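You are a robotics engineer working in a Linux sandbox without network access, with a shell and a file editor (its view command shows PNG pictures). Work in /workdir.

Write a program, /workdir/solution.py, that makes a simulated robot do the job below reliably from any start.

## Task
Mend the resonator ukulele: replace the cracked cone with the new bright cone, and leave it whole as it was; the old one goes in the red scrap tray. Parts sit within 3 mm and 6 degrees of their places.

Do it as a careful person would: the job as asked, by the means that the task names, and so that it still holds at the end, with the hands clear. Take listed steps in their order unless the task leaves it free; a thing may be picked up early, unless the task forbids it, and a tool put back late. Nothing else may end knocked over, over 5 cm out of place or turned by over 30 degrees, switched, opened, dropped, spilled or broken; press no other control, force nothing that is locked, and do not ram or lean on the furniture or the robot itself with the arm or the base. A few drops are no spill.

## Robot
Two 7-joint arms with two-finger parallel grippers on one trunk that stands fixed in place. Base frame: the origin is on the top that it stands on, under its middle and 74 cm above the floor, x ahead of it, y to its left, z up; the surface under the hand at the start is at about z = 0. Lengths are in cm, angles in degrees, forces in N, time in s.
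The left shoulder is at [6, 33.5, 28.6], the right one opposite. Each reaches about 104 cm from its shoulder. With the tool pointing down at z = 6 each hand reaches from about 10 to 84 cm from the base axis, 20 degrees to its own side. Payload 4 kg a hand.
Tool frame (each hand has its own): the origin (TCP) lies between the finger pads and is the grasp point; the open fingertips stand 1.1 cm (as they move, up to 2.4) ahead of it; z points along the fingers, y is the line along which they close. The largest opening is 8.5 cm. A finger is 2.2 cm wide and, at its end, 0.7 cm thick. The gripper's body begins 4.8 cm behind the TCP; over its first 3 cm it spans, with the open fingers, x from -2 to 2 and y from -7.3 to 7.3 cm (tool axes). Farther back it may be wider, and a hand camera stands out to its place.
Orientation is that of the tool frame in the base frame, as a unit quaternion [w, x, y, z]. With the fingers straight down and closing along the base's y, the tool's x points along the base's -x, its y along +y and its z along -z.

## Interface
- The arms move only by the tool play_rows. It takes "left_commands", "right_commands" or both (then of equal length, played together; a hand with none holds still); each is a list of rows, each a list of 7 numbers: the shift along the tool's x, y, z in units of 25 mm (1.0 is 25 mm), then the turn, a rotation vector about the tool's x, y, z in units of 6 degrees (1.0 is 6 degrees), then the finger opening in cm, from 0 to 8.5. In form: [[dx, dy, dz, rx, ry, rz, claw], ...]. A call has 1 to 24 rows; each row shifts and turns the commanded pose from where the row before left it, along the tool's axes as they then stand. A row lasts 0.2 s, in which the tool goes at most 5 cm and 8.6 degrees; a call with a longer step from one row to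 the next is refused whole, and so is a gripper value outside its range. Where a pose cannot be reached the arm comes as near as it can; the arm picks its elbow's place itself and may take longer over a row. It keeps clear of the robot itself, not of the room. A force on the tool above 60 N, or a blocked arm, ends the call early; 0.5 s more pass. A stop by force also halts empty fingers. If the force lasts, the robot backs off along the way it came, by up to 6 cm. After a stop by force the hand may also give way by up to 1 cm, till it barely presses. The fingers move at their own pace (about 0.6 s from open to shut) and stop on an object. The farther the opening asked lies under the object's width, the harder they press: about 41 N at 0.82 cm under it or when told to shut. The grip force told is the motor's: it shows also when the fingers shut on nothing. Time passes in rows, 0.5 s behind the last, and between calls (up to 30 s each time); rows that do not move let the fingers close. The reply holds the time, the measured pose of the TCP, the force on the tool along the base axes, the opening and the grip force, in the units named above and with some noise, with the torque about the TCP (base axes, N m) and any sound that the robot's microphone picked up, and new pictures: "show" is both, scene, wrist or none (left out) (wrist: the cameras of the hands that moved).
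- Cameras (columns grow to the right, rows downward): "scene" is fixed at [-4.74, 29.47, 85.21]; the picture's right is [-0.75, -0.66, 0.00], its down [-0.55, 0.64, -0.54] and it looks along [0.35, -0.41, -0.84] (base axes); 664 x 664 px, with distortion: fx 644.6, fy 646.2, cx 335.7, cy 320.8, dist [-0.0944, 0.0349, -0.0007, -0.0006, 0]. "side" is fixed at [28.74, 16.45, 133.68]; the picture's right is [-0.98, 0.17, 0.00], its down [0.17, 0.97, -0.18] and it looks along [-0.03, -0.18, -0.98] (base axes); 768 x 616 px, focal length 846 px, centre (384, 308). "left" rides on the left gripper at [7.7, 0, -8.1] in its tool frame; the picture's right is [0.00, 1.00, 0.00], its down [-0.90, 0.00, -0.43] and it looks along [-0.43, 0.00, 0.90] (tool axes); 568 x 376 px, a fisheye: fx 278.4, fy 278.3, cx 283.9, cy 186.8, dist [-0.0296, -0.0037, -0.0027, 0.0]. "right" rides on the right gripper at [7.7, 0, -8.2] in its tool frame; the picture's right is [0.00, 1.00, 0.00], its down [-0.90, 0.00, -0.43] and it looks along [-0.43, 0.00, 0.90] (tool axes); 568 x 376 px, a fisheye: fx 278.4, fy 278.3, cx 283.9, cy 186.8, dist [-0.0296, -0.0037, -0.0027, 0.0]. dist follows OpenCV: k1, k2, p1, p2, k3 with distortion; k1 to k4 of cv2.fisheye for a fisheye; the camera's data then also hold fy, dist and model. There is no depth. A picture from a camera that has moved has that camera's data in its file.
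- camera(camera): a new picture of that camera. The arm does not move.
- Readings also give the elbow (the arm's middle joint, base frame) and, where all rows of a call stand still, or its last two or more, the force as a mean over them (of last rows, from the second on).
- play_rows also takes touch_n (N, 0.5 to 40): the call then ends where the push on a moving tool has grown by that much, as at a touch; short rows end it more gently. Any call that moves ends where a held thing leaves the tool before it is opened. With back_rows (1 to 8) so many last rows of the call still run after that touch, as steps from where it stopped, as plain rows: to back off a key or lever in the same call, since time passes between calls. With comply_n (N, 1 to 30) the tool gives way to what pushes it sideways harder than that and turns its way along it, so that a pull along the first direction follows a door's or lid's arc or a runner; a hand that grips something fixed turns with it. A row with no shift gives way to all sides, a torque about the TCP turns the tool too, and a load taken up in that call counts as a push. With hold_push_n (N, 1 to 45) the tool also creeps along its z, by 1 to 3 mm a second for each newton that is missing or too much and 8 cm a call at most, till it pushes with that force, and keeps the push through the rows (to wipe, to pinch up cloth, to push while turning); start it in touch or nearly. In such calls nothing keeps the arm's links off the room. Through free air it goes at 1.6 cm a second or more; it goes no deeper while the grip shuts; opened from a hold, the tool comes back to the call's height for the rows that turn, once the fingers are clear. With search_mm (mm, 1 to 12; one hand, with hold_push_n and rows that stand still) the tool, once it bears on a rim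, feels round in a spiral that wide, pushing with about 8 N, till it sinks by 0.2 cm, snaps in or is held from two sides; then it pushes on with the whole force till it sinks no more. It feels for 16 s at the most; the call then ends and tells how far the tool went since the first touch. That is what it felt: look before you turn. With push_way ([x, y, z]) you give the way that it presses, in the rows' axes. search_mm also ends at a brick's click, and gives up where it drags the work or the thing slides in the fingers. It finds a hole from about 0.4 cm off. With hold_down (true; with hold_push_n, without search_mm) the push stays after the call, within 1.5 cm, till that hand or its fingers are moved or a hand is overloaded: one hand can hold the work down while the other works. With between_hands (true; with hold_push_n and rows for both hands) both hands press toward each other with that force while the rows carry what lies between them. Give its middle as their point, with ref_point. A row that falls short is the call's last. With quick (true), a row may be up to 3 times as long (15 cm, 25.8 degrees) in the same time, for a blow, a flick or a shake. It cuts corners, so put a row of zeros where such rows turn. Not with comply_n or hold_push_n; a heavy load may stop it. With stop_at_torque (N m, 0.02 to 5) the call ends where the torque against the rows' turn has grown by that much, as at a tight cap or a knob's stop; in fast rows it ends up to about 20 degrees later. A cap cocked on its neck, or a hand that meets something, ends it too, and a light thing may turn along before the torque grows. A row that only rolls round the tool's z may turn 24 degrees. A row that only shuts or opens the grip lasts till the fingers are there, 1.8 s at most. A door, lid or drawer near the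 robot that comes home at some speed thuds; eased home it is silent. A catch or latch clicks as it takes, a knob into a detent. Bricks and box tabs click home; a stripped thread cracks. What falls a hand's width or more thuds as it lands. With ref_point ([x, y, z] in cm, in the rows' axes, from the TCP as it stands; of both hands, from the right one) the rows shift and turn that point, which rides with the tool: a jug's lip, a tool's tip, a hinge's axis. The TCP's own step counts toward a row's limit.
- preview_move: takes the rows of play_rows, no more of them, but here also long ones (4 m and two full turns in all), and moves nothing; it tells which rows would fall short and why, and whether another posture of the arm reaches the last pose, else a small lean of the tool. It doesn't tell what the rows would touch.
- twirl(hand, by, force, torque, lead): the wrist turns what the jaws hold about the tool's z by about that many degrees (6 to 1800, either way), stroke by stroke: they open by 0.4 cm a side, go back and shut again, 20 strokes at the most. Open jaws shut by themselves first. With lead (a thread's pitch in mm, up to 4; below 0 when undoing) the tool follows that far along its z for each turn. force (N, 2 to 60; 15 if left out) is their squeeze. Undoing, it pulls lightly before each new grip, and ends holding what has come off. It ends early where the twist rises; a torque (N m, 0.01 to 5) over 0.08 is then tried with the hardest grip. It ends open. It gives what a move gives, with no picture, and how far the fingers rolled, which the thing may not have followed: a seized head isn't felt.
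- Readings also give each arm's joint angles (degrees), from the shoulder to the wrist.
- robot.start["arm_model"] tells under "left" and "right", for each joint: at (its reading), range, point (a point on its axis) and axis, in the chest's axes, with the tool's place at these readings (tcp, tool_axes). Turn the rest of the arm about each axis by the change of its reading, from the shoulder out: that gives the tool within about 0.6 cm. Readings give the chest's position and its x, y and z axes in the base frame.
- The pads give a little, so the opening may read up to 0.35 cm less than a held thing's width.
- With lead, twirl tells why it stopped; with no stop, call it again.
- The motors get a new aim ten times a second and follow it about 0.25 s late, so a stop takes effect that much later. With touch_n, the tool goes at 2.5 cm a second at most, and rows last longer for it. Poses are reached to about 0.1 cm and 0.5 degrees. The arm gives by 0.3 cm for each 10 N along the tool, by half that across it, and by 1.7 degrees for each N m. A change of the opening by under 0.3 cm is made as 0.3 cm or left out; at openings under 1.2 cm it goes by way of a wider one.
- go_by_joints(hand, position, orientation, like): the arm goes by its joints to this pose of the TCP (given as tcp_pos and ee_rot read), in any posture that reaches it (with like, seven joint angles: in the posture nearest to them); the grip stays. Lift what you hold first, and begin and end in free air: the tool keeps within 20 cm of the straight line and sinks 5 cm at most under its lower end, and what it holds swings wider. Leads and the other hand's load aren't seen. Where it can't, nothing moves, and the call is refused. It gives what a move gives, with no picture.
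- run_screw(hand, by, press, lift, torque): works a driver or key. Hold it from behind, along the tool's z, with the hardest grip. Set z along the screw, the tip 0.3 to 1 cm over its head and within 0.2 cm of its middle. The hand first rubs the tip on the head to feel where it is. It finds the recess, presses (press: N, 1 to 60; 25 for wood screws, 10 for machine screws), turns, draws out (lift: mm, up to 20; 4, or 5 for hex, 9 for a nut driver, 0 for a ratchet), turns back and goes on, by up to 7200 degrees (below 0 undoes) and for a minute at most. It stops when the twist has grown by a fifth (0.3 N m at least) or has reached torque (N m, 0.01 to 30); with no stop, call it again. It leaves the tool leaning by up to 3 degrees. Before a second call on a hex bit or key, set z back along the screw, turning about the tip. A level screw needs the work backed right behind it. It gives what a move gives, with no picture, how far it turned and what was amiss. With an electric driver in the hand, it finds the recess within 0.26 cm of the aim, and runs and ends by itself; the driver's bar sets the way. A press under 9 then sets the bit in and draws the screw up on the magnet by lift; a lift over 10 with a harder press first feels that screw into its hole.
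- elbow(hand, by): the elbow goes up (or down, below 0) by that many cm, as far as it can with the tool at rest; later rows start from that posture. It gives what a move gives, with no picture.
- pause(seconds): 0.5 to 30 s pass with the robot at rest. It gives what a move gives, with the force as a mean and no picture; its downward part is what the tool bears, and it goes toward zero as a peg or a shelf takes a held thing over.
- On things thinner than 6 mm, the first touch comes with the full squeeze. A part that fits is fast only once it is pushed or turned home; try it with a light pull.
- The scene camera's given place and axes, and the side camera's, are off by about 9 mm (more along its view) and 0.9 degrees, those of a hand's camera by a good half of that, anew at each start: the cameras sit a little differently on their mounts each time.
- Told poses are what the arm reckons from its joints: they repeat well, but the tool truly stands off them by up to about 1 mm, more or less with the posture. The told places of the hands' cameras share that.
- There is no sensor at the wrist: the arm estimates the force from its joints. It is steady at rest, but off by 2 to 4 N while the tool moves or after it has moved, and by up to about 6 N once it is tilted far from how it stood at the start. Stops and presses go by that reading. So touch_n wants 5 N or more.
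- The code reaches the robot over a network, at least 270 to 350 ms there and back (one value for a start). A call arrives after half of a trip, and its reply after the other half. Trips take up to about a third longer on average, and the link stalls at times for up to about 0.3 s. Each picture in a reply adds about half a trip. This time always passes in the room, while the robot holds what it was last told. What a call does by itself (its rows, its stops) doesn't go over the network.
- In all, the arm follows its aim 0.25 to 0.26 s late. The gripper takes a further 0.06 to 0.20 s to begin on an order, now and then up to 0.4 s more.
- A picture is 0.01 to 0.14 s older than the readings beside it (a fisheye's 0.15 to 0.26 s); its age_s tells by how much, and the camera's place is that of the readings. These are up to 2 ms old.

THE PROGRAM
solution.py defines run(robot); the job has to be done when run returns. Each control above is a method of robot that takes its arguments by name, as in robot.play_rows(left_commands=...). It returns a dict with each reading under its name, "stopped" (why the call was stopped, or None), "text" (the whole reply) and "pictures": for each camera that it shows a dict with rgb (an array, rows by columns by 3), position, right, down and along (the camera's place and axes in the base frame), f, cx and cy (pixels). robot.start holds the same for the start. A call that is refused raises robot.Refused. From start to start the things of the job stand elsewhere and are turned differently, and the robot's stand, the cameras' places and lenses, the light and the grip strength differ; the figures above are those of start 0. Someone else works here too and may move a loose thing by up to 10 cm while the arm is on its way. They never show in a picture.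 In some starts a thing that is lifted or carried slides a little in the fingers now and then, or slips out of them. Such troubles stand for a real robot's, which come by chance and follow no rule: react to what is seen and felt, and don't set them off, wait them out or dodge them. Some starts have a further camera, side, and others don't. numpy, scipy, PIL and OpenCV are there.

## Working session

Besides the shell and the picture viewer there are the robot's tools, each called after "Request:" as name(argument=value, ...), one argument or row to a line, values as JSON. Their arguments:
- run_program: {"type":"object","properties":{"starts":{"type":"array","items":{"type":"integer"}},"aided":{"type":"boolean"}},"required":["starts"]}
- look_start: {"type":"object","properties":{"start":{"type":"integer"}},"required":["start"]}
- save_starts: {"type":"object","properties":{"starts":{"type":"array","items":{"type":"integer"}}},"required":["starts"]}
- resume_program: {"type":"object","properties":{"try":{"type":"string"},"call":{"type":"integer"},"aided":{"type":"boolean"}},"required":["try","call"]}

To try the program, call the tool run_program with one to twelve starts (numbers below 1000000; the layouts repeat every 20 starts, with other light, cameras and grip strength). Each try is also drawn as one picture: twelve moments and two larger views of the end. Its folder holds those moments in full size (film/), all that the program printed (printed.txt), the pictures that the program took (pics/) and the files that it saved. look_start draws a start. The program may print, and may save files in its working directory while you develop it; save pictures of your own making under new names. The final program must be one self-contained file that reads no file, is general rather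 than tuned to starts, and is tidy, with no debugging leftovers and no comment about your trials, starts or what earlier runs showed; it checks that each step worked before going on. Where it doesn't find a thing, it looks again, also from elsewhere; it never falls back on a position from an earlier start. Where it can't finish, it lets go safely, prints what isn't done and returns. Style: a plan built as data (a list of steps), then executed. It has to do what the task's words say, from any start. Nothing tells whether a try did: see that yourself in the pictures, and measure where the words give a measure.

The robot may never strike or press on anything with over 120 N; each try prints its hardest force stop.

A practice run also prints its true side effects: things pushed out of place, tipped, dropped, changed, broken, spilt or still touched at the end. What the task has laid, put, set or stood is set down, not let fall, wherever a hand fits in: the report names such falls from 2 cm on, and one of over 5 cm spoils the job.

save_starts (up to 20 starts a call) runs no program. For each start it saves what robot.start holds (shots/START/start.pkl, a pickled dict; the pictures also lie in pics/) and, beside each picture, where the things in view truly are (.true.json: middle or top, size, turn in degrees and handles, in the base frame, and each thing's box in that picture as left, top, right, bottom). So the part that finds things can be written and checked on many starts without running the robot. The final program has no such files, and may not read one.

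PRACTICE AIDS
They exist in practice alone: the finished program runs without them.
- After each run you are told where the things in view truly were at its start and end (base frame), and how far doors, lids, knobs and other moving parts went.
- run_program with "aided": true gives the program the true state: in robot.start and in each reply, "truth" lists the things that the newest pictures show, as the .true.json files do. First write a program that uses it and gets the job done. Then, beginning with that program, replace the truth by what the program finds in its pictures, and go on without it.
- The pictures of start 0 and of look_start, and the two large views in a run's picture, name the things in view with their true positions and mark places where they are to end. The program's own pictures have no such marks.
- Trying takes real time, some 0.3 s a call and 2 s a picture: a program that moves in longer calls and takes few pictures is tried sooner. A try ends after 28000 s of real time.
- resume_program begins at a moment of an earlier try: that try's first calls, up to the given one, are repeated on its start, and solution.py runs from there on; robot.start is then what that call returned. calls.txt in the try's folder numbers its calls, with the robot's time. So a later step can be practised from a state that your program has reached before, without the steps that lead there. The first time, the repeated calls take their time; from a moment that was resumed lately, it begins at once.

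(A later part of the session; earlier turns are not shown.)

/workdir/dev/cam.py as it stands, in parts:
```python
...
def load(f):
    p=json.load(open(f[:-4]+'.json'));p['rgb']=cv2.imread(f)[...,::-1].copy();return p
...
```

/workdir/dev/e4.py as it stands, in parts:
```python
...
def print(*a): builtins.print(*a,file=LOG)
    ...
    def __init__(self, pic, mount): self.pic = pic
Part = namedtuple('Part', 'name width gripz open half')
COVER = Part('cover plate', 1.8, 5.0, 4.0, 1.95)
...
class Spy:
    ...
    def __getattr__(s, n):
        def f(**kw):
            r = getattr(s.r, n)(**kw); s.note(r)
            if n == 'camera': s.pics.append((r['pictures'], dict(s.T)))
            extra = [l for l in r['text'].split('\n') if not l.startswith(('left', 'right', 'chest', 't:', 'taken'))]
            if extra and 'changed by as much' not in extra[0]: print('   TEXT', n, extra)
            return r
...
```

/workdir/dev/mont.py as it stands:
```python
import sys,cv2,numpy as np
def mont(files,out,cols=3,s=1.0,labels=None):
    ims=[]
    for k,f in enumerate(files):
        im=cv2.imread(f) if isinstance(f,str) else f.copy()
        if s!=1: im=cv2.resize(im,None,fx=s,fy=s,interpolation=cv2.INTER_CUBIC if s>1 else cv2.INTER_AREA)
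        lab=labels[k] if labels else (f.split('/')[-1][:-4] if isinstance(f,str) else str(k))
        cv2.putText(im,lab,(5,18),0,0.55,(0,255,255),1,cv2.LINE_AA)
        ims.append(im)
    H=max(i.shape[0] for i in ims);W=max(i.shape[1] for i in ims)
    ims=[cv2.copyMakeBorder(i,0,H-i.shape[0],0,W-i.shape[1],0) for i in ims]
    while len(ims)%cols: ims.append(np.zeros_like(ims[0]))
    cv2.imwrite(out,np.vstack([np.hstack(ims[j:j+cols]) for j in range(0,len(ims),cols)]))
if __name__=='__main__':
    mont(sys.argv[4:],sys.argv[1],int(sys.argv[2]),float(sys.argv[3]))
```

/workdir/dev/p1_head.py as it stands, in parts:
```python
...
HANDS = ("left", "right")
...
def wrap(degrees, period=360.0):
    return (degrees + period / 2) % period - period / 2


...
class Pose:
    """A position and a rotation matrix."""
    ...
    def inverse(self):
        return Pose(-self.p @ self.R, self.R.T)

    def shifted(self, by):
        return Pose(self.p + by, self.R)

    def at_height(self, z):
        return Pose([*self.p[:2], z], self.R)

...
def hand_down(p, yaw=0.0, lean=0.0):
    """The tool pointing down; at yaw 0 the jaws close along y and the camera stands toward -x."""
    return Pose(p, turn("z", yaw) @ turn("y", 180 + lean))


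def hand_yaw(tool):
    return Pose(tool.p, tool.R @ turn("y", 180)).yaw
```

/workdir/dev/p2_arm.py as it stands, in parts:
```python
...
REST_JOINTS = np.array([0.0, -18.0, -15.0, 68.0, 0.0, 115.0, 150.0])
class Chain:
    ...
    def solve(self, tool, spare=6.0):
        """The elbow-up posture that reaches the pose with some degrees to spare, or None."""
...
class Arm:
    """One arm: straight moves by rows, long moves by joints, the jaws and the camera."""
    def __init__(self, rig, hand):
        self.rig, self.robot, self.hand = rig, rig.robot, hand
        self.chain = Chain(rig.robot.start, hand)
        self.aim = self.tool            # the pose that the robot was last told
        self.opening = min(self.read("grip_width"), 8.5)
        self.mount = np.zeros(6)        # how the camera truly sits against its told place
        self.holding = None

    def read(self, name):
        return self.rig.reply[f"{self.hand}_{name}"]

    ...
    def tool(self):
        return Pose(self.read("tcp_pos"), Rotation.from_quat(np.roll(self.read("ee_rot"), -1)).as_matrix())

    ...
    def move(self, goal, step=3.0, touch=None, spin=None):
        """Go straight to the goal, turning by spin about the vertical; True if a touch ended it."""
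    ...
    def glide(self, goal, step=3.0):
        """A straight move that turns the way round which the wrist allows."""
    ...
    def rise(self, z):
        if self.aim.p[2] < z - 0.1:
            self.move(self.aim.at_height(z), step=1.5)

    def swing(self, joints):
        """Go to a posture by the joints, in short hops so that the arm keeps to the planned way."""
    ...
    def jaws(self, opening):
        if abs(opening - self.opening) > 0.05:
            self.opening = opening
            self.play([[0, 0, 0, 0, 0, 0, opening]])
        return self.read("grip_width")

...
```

```bash
cd /workdir && python3 -c "
import pickle
log=pickle.load(open('runs/003_start0/log.pkl','rb'))
k=0
for t,c,r in log:
    if c=='left':
        print(k,t,[round(v,1) for v in r['pictures'][c]['position']], r.get('left_tcp_pos'));k+=1
print(log[0][2].keys()); print({k:(v if k!='rgb' else v.shape) for k,v in log[0][2]['pictures'][log[0][1]].items()})
"; cat shots/0/pics/*scene.true.json | head -c 2500
```

```text
0 cal [np.float64(32.1), np.float64(-4.5), np.float64(26.1)] None
1 cal [np.float64(36.9), np.float64(8.4), np.float64(24.1)] None
2 cal [np.float64(38.1), np.float64(-18.2), np.float64(24.1)] None
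3 cal [np.float64(24.4), np.float64(-4.5), np.float64(19.0)] None
4 cal [np.float64(42.5), np.float64(-4.5), np.float64(31.8)] None
5 at strap [np.float64(32.2), np.float64(-4.6), np.float64(18.5)] None
6 strap held [np.float64(32.2), np.float64(-4.5), np.float64(18.6)] None
7 cover lifted [np.float64(32.0), np.float64(-4.6), np.float64(21.1)] None
8 cover down [np.float64(47.4), np.float64(38.0), np.float64(13.2)] None
9 cover parked [np.float64(47.3), np.float64(37.8), np.float64(22.2)] None
10 open [np.float64(32.2), np.float64(-4.6), np.float64(26.3)] None
11 open [np.float64(32.1), np.float64(-4.6), np.float64(21.2)] None
12 open [np.float64(36.0), np.float64(-11.1), np.float64(21.2)] None
13 open [np.float64(26.0), np.float64(-4.5), np.float64(15.3)] None
14 open [np.float64(39.9), np.float64(-15.2), np.float64(15.1)] None
15 at saddle [np.float64(32.2), np.float64(-4.5), np.float64(18.1)] None
16 saddle held [np.float64(32.2), np.float64(-4.5), np.float64(18.2)] None
17 biscuit lifted [np.float64(32.1), np.float64(-4.6), np.float64(21.1)] None
18 biscuit down [np.float64(13.4), np.float64(-3.1), np.float64(12.1)] None
19 biscuit parked [np.float64(13.2), np.float64(-2.9), np.float64(16.1)] None
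20 biscuit parked high [np.float64(13.4), np.float64(-3.1), np.float64(22.1)] None
21 cracked [np.float64(32.2), np.float64(-4.6), np.float64(22.2)] None
22 cracked [np.float64(32.0), np.float64(-4.6), np.float64(19.1)] None
23 at cup [np.float64(32.1), np.float64(-4.5), np.float64(15.9)] None
24 cup held [np.float64(32.1), np.float64(-4.6), np.float64(16.0)] None
25 cracked lifted [np.float64(32.1), np.float64(-4.4), np.float64(21.1)] None
26 over tray [np.float64(27.5), np.float64(-21.4), np.float64(21.1)] None
27 in tray [np.float64(27.5), np.float64(-21.3), np.float64(13.0)] None
28 tray done [np.float64(27.4), np.float64(-21.4), np.float64(22.2)] None
29 well [np.float64(27.4), np.float64(-20.8), np.float64(22.2)] None
30 well [np.float64(26.1), np.float64(-4.5), np.float64(15.1)] None
31 bright [np.float64(19.7), np.float64(16.5), np.float64(24.2)] None
32 at cup [np.float64(19.7), np.float64(16.5), np.float64(12.7)] None
33 cup held [np.float64(19.7), np.float64(16.5), np.float64(12.7)] None
34 bright lifted [np.float64(19.6), np.float64(16.4), np.float64(21.2)] None
35 over well [np.float64(32.2), np.float64(-4.6), np.float64(21.1)] None
36 seated [np.float64(32.1), np.float64(-4.6), np.float64(15.5)] None
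37 bright in [np.float64(32.2), np.float64(-4.5), np.float64(22.1)] None
dict_keys(['stopped', 'text', 'taken', 'truth', 'pictures'])
{'position': array([32.07, -4.53, 26.12]), 'right': array([0.0017, 1.    , 0.0017]), 'down': array([ 0.9014, -0.0023,  0.4331]), 'along': array([ 4.331e-01,  7.000e-04, -9.014e-01]), 'f': 278.4, 'cx': 283.9, 'cy': 186.8, 'fy': 278.3, 'dist': array([-0.0296, -0.0037, -0.0027,  0.    ]), 'model': 'fisheye', 'age_s': 0.198, 'rgb': (376, 568, 3)}
{"time_s": 0.0, "things": [{"name": "bright cone", "centre": [27.3, 16.5, 1.6], "size": [15.1, 15.1, 3.1], "yaw": -90.0, "tilt": 0, "foot_top_z": [0.0, 3.1], "box": [167, 415, 278, 521]}, {"name": "bridge biscuit", "centre": [39.8, -4.5, 7.2], "size": [4.4, 4.4, 2.2], "yaw": -90.0, "tilt": 0, "foot_top_z": [6.1, 8.3], "box": [246, 279, 275, 307]}, {"name": "cover plate", "centre": [39.8, -4.5, 7.4], "size": [17.2, 17.2, 3.9], "yaw": -90.0, "tilt": 0, "foot_top_z": [5.4, 9.3], "box": [204, 251, 319, 347]}, {"name": "cracked cone", "centre": [39.8, -4.5, 5.0], "size": [15.1, 15.1, 3.1], "yaw": -90.0, "tilt": 0, "foot_top_z": [3.4, 6.5], "box": [242, 277, 280, 308]}, {"name": "red scrap tray", "top": [31.3, -28.0, 0.4], "size": [17.6, 17.6], "yaw": 90.0}, {"name": "resonator ukulele", "centre": [39.8, 14.5, 3.5], "size": [58.6, 20.6, 7.0], "yaw": -90.0, "tilt": 0, "foot_top_z": [0.0, 7.0], "box": [66, 243, 331, 474]}, {"name": "ukulele leaflet", "centre": [62.6, 2.9, 13.3], "size": [42.0, 19.3, 26.5], "yaw": -91.0, "tilt": 0, "foot_top_z": [0.0, 26.5], "box": [-15, 57, 267, 390]}, {"name": "red scrap tray", "centre": [31.3, -28.0, 1.0], "size": [18.5, 18.5, 2.0], "yaw": -90.0, "tilt": 0, "foot_top_z": [0.0, 2.0], "box": [325, 193, 478, 320]}]}
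```

View /workdir/start0/pics/000_scene.png

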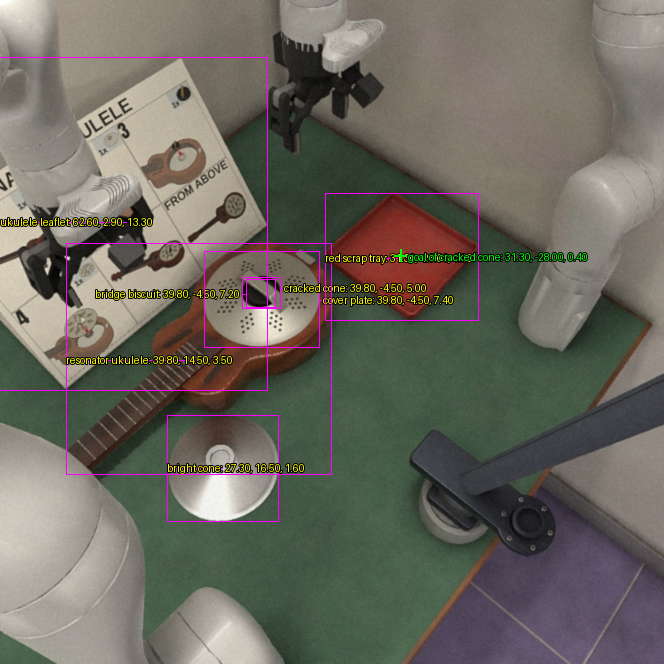

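```bash
cd /workdir && python3 -c "
import pickle,sys
sys.path.insert(0,'dev')
from mont import mont
log=pickle.load(open('runs/003_start0/log.pkl','rb'))
L=[(t,r['pictures'][c]) for t,c,r in log if c=='left']
ks=[0,1,5,6,7,9,10,11,15,16,17,20]
mont([L[k][1]['rgb'][...,::-1] for k in ks],'tmp/a.png',3,1,['%d %s'%(k,L[k][0]) for k in ks])
ks=[21,23,25,26,28,29,30,31,32,34,35,37]
mont([L[k][1]['rgb'][...,::-1] for k in ks],'tmp/b.png',3,1,['%d %s'%(k,L[k][0]) for k in ks])
"
```

```text
(no output)
```

View /workdir/tmp/a.png

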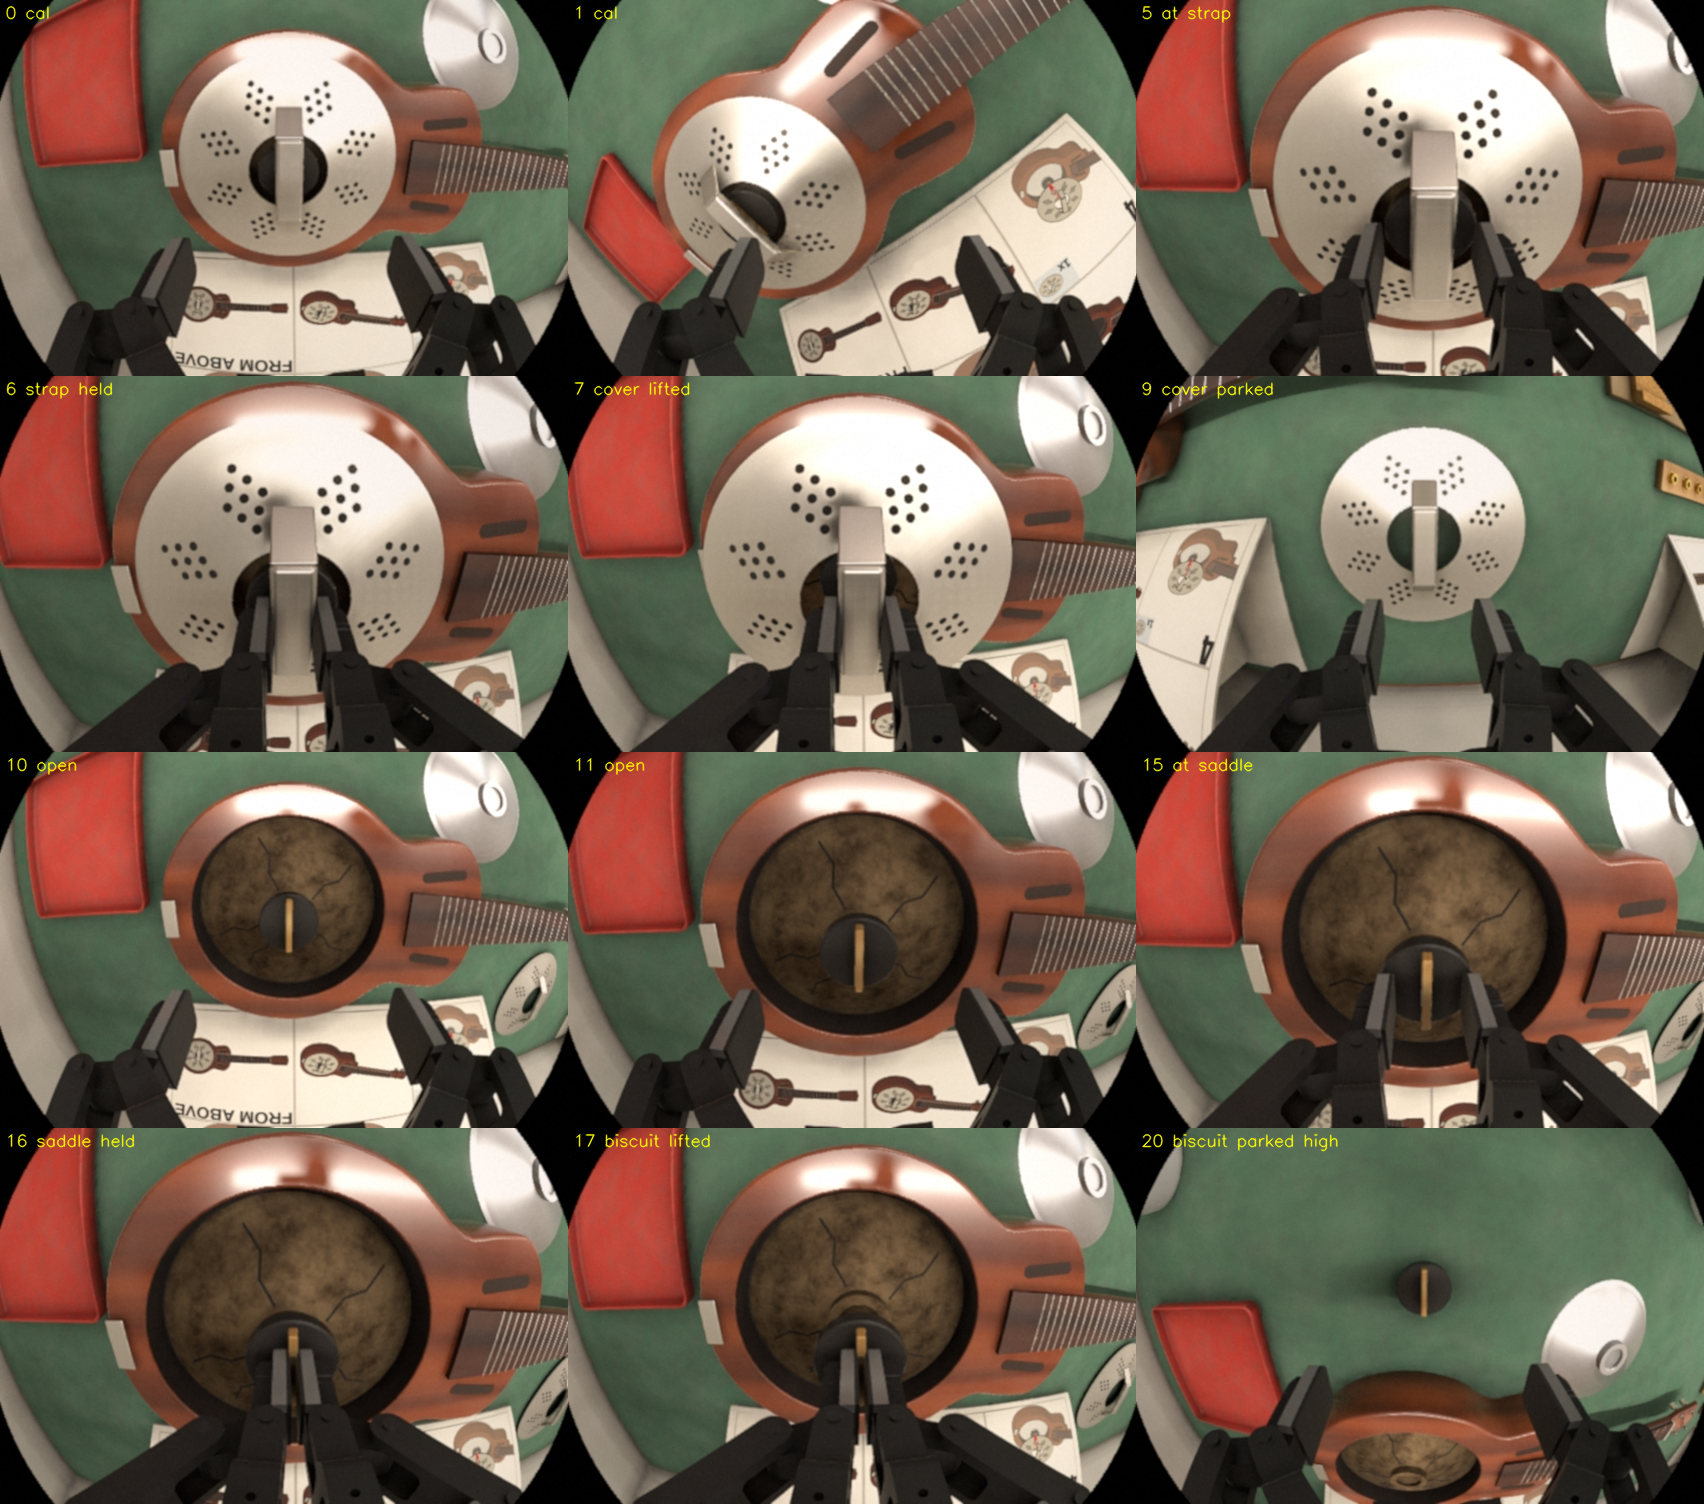

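View /workdir/tmp/b.png

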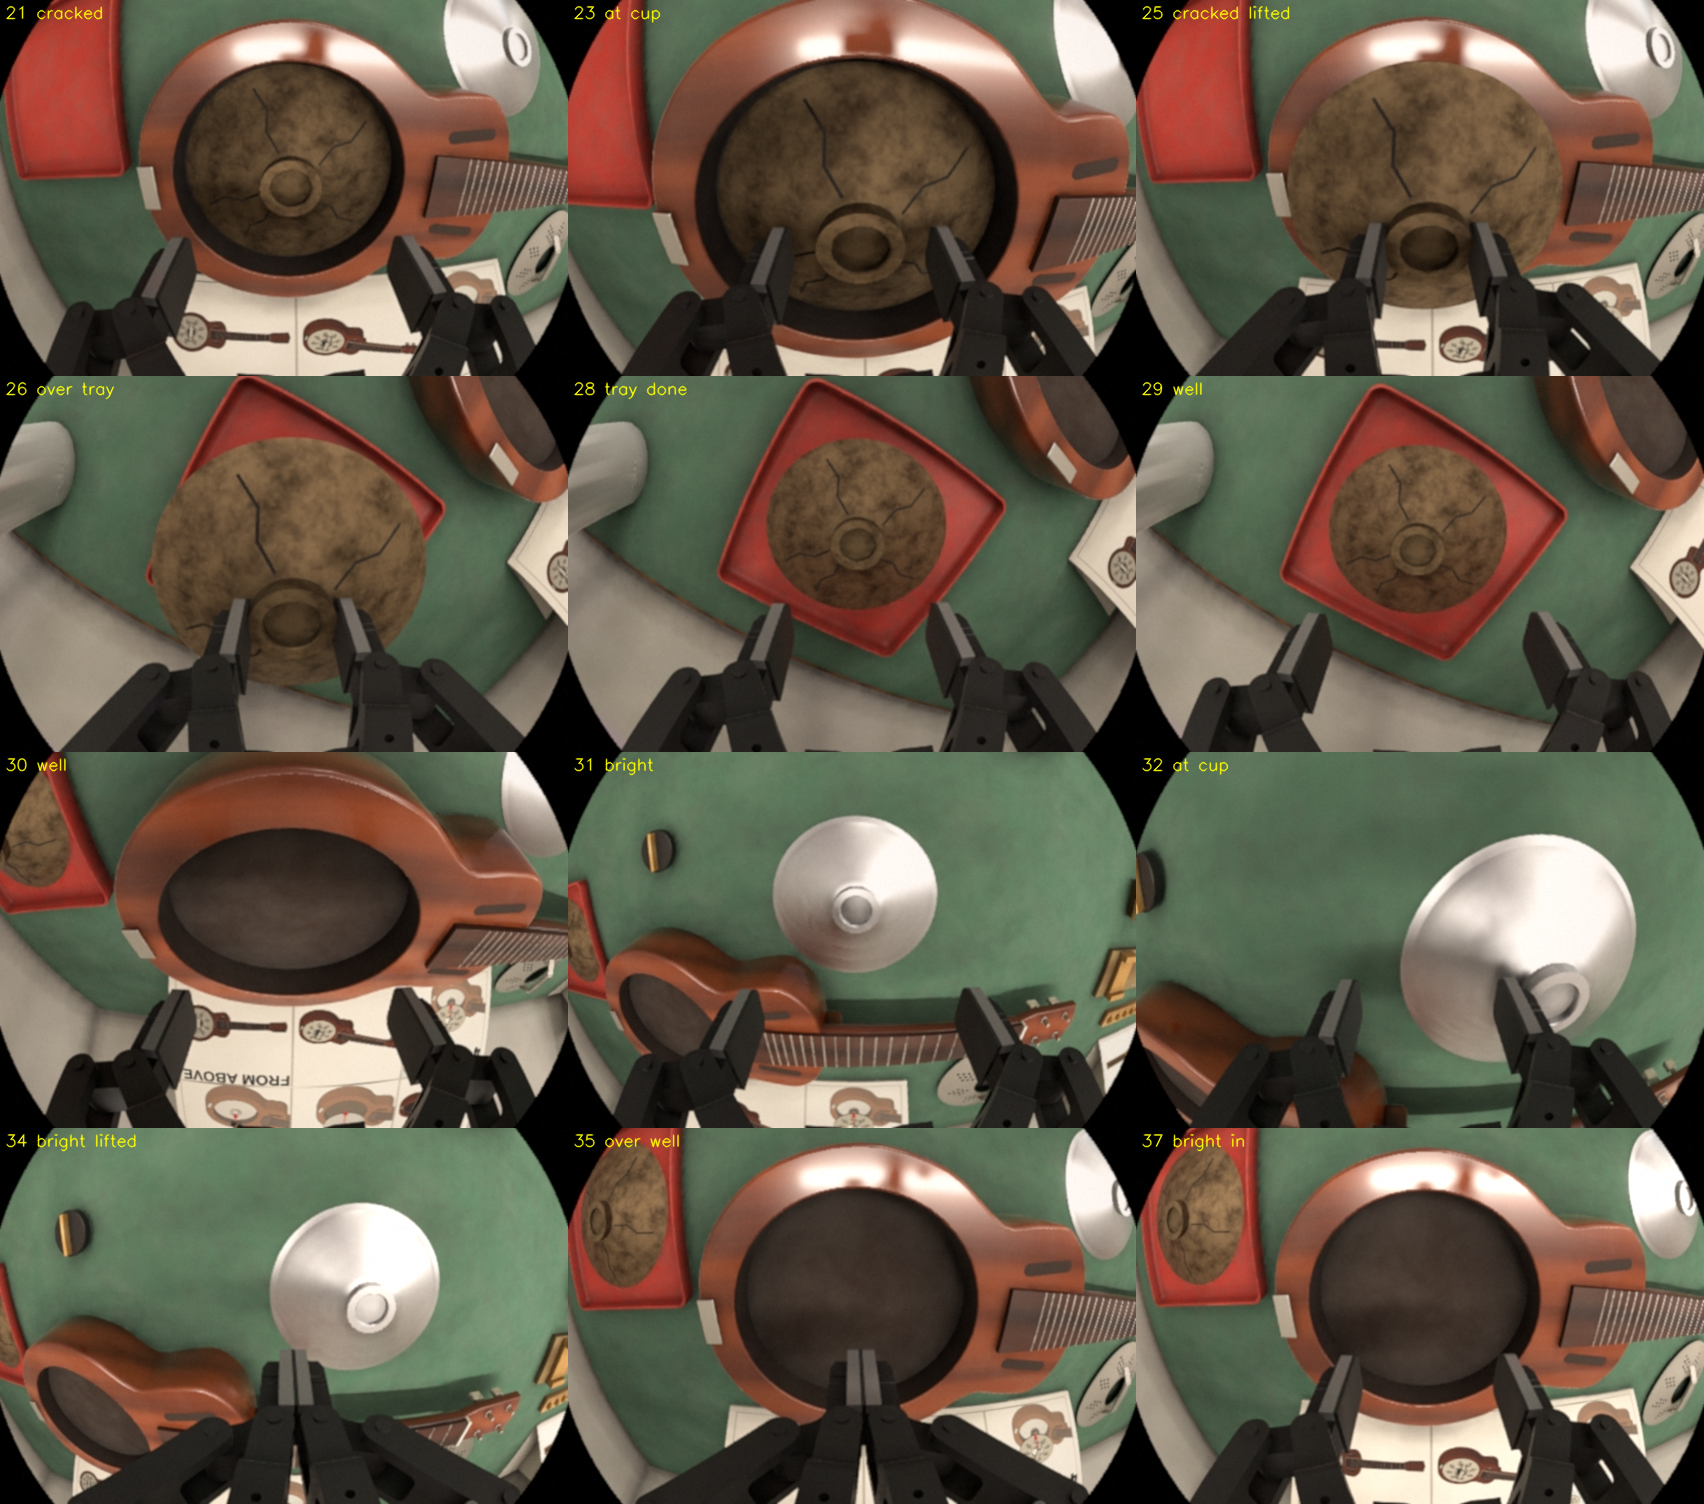

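```bash
cd /workdir && ls runs/006_start12 runs/006_start12/pics | head -50; cat runs/006_start12/log.txt | tail -8; python3 -c "
import sys,glob
sys.path.insert(0,'dev')
from mont import mont
fs=[]
for d in sorted(glob.glob('runs/00[56]_start*')):
    f=sorted(glob.glob(d+'/pics/*_left.png')); fs.append((f[1] if len(f)>1 else f[0],d))
mont([f for f,d in fs],'tmp/a.png',4,0.8,[d[5:] for f,d in fs])
"
```

```text
runs/006_start12:
calls.txt
film
film.png
log.txt
pics
printed.txt
solution.py

runs/006_start12/pics:
000_left.json
000_left.png
000_right.json
000_right.png
000_scene.json
000_scene.png
000_side.json
000_side.png
006_left.json
006_left.png
063_left.json
063_left.png
070_right.json
070_right.png
074_right.json
074_right.png
097_left.json
097_left.png
116_left.json
116_left.png
131_left.json
131_left.png
132_right.json
132_right.png
133_scene.json
133_scene.png
grip cover plate 1.81
  inhand shut cover plate [0.03 0.01 3.15] 0 0 1.81 177.3
  inhand up1 cover plate [-0.    0.06  3.21] 0 0 1.81 178.7
  inhand up cover plate [0.01 0.01 3.19] 0 0 1.81 180.8
  inhand via cover plate [0.07 0.02 3.88] 0 0 1.81 182.9
   TEXT play_rows ['stopped in row 7 (left hand): the held thing left the tool; the commanded pose is now the measured one']
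TROUBLE the cover plate left the fingers stopped in row 7 (left hand): the held thing left the tool; the commanded pose is now the measured one [39.82 13.48 14.59] [ 23.85 -25.78  58.48]
{'bright cone': ([39.8, -4.4, 5.0], -90.0, 0), 'bridge biscuit': ([39.8, -4.4, 7.2], -90.0, 0), 'cover plate': ([39.8, 17.7, 8.5], -90.0, 0), 'cracked cone': ([31.4, -28.0, 2.0], -128.0, 0)}
```

View /workdir/tmp/a.png

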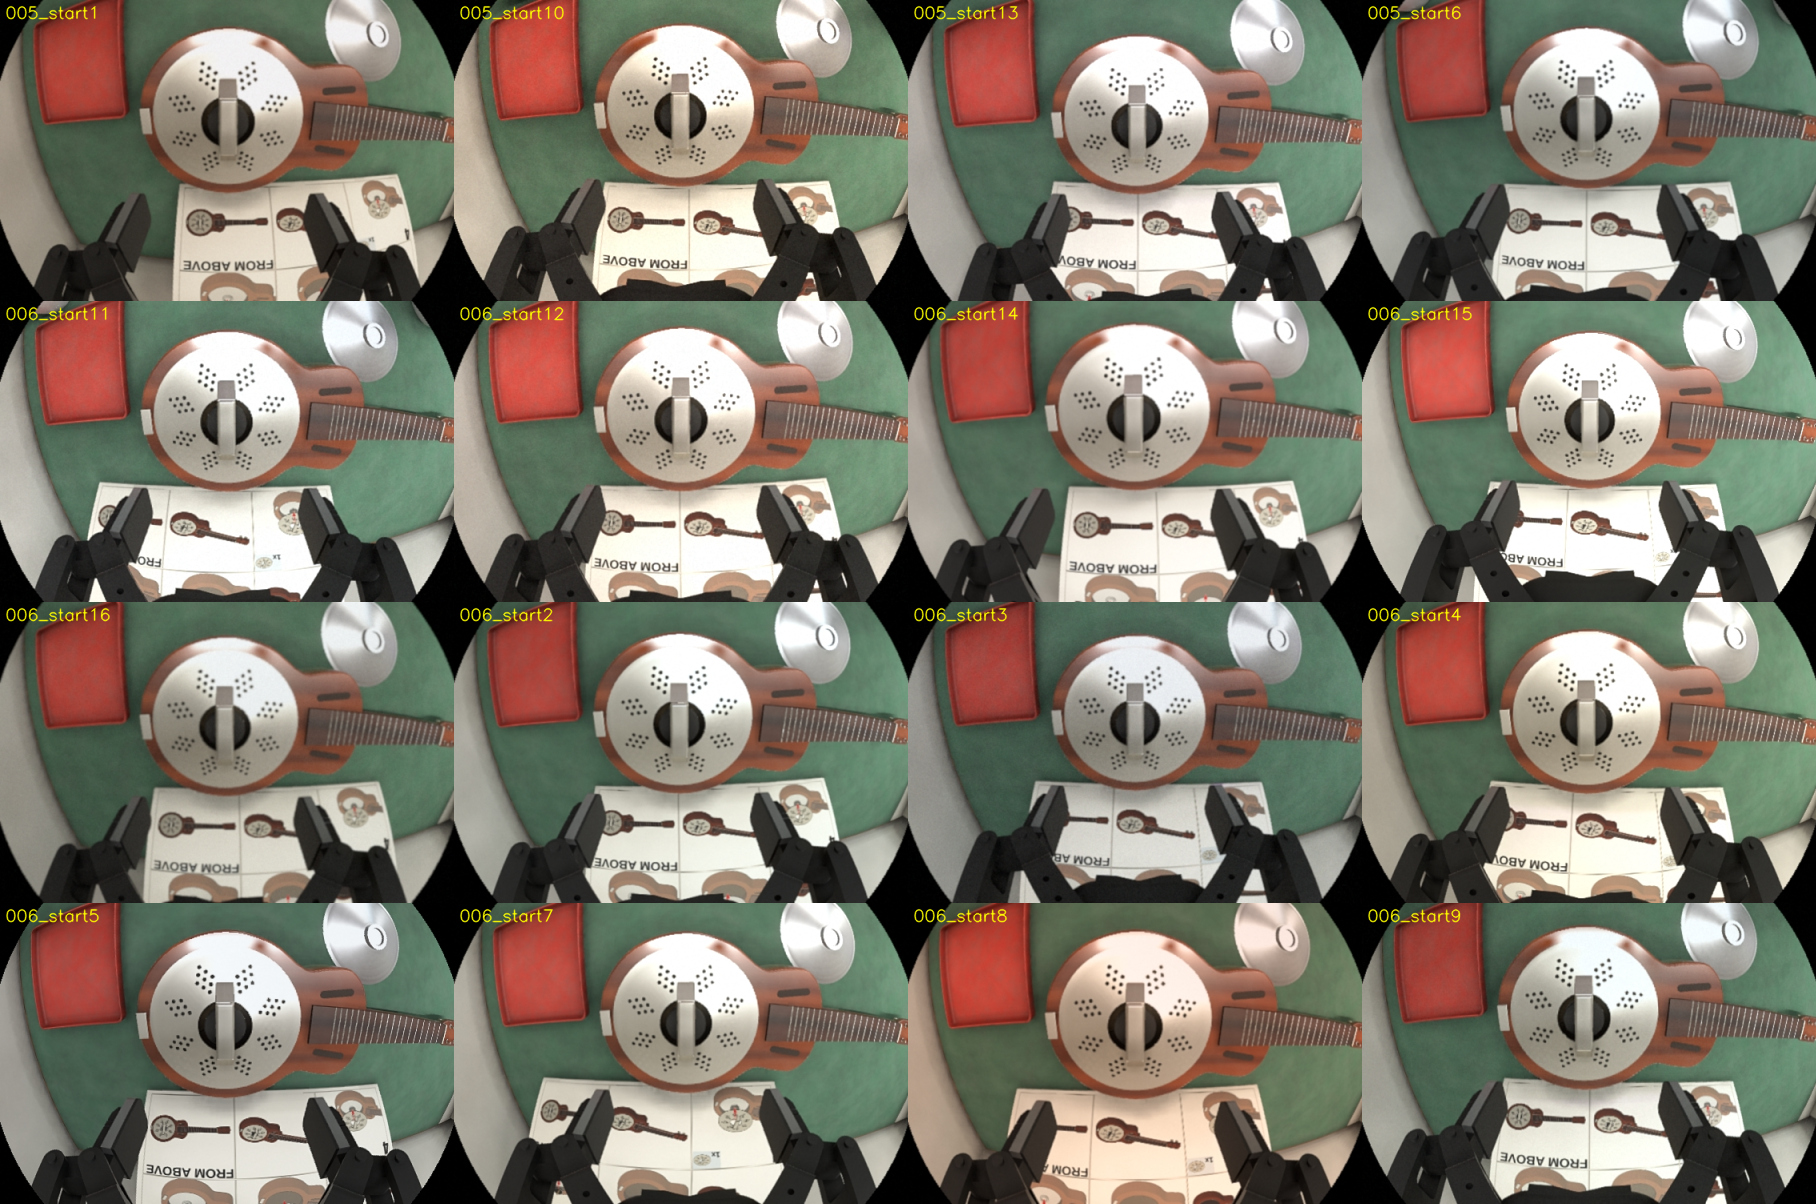

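```bash
cd /workdir && cat > dev/e6.py <<'EOF'
import pickle, builtins
LOG=open('log.txt','w',buffering=1)
def print(*a): builtins.print(*a,file=LOG)
DATA=[]
class View:
    def __init__(self, pic, mount): self.pic = pic
Part = namedtuple('Part', 'name width gripz open half')
COVER = Part('cover plate', 1.8, 4.5, 4.0, 1.95)
BISC = Part('bridge biscuit', 0.41, 3.8, 3.0, 1.1)
OLD = Part('cracked cone', 3.81, 4.5, 6.0, 1.55)
NEW = Part('bright cone', 3.81, 4.5, 6.0, 1.55)
class Spy:
    def __init__(s, robot): s.r = robot; s.start = robot.start; s.Refused = robot.Refused; s.T = {}; s.note(robot.start)
    def note(s, r):
        for t in r.get('truth', []):
            if 'centre' in t: s.T[t['name']] = t
    def __getattr__(s, n):
        def f(**kw):
            r = getattr(s.r, n)(**kw); s.note(r)
            extra = [l for l in r['text'].split('\n') if not l.startswith(('left', 'right', 'chest', 't:', 'taken'))]
            if extra and 'changed by as much' not in extra[0]: print('   TEXT', n, extra)
            return r
        return f
class Rig:
    def __init__(s, robot):
        s.robot = robot; s.reply = robot.start
        s.arms = {h: Arm(s, h) for h in HANDS}
def run(robot):
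    spy = Spy(robot); rig = Rig(spy); L, R = rig.arms['left'], rig.arms['right']
    def look(a, tag):
        v = a.look(); DATA.append(dict(tag=tag, hand=a.hand, pic=v.pic, tool=(a.tool.p, a.tool.R), width=a.read('grip_width'), truth=dict(spy.T)))
    def tp(name):
        return np.array(spy.T[name]['centre'])
    def inhand(a, part, tag):
        t = spy.T[part.name]; d = a.tool.inverse()(np.array(t['centre']))
        print('  inhand', tag, part.name, np.round(d, 2), round(wrap(t['yaw'] + 90 - hand_yaw(a.tool))), t['tilt'], a.read('grip_width'), rig.reply['t'])
    def pick(a, part, yaw=None):
        for attempt in range(3):
            c = tp(part.name); y = wrap(spy.T[part.name]['yaw'] + 90) if yaw is None else yaw
            g = hand_down(c + [0, 0, part.gripz - part.half], y)
            a.rise(14.5); a.jaws(part.open); a.glide(g.at_height(max(14.5, g.p[2] + 8))); look(a, 'hover ' + part.name)
            for dz in (4, 2.5, 0):
                a.move(g.shifted([0, 0, dz]), 1.5)
                if dz == 2.5: look(a, 'low ' + part.name)
                if np.linalg.norm(tp(part.name) - c) > 0.3:
                    print('MOVED', part.name, c, tp(part.name), spy.T[part.name]['yaw'], 'at dz', dz); break
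            else: break
        print('grip', part.name, a.jaws(0)); a.holding = part; inhand(a, part, 'shut')
        a.move(g.shifted([0, 0, 1]), .4); inhand(a, part, 'up1')
        a.move(g.at_height(14.5), 1.5); inhand(a, part, 'up'); look(a, 'lifted ' + part.name)
    def put(a, part, xy, z, yaw, via=None):
        if via is not None: a.glide(hand_down([*via, 14.5], yaw)); inhand(a, part, 'via')
        a.glide(hand_down([*xy, 14.5], yaw)); inhand(a, part, 'over')
        a.move(hand_down([*xy, min(14, z + part.gripz + (4.2 if z == 3.4 else 2))], yaw), 1.0); inhand(a, part, 'low'); look(a, 'held ' + part.name)
        d = tp(part.name)[:2] - xy
        if np.linalg.norm(d) > 0.12: xy = xy - d; a.move(hand_down([*xy, a.aim.p[2]], yaw))
        t = a.move(hand_down([*xy, z + part.gripz - .5], yaw), 0.2, touch=6)
        print('put', part.name, t, round(a.tool.p[2] - z - part.gripz, 2)); inhand(a, part, 'down')
        a.holding = None; a.jaws(part.open); a.rise(max(14.5, a.aim.p[2] + 4)); look(a, 'laid ' + part.name)
    def calibrate(a, W):
        s = 1 if a is L else -1
        for dx, dy, z, yaw in [(0, 0, 20, 0), (-2, -7, 15, 0), (-5, 4, 17, 45), (0, -1, 14.5, 90)]:
            a.glide(hand_down([W[0] + dx, W[1] + s * dy, z], s * yaw)); look(a, 'cal')
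    try:
        if R.aim.p[1] < -30: R.move(Pose([R.aim.p[0], -30, R.aim.p[2]], R.aim.R))
        L.swing(REST_JOINTS); R.swing(R.chain.solve(hand_down([27, -5, 33], 0))); look(R, 'survey')
        W = tp('cover plate')[:2]
        calibrate(R, W); R.glide(hand_down([*W, 25], 0)); R.swing(REST_JOINTS)
        L.swing(L.chain.solve(hand_down([46, 36, 33], 35))); look(L, 'survey')
        L.glide(hand_down([34, 18, 33], 0)); look(L, 'survey')
        L.glide(hand_down([24, -5, 33], 0)); look(L, 'survey')
        calibrate(L, W)
        C = W + [15, 44]; B = W + [-15.5, -3]
        pick(L, COVER); put(L, COVER, C, 0, 35, W + [0, 36]); L.move(hand_down([*(W + [0, 36]), 14.5], 35))
        pick(L, BISC); put(L, BISC, B, 0, 0)
        L.glide(hand_down([*(tp('red scrap tray')[:2] + [-2, 6]), 16], -35)); look(L, 'tray')
        pick(L, OLD); put(L, OLD, tp('red scrap tray')[:2], 0.4, -35)
        L.glide(hand_down([*W, 20], 0)); L.swing(REST_JOINTS)
        R.swing(R.chain.solve(hand_down([*W, 20], 0))); look(R, 'well'); R.move(hand_down([*W, 12], 0)); look(R, 'well')
        pick(R, NEW, 0); put(R, NEW, tp('resonator ukulele')[:2] - [0, 19], 3.4, 0); R.rise(22); R.swing(REST_JOINTS)
        L.swing(L.chain.solve(hand_down([*W, 20], 0))); look(L, 'cup'); L.move(hand_down([*W, 12], 0)); look(L, 'cup')
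        pick(L, BISC); put(L, BISC, tp(NEW.name)[:2], 6.1, 0)
        L.glide(hand_down([*(W + [0, 36]), 14.5], 35)); look(L, 'via')
        pick(L, COVER); put(L, COVER, tp('resonator ukulele')[:2] - [0, 19], 5.4, 0, W + [0, 36])
        L.rise(25); print('DONE')
    except Trouble as e:
        print('TROUBLE', e, rig.reply['stopped'], L.tool.p, R.tool.p)
        spy.pause(seconds=1); look(L, 'trouble'); look(R, 'trouble')
    pickle.dump(DATA, open('data.pkl', 'wb'))
    print({k: (t['centre'], t['yaw'], t['tilt']) for k, t in spy.T.items() if k in (COVER.name, BISC.name, OLD.name, NEW.name)})
EOF
cat dev/p1_head.py dev/p2_arm.py dev/e6.py > solution.py
```

```text
(no output)
```

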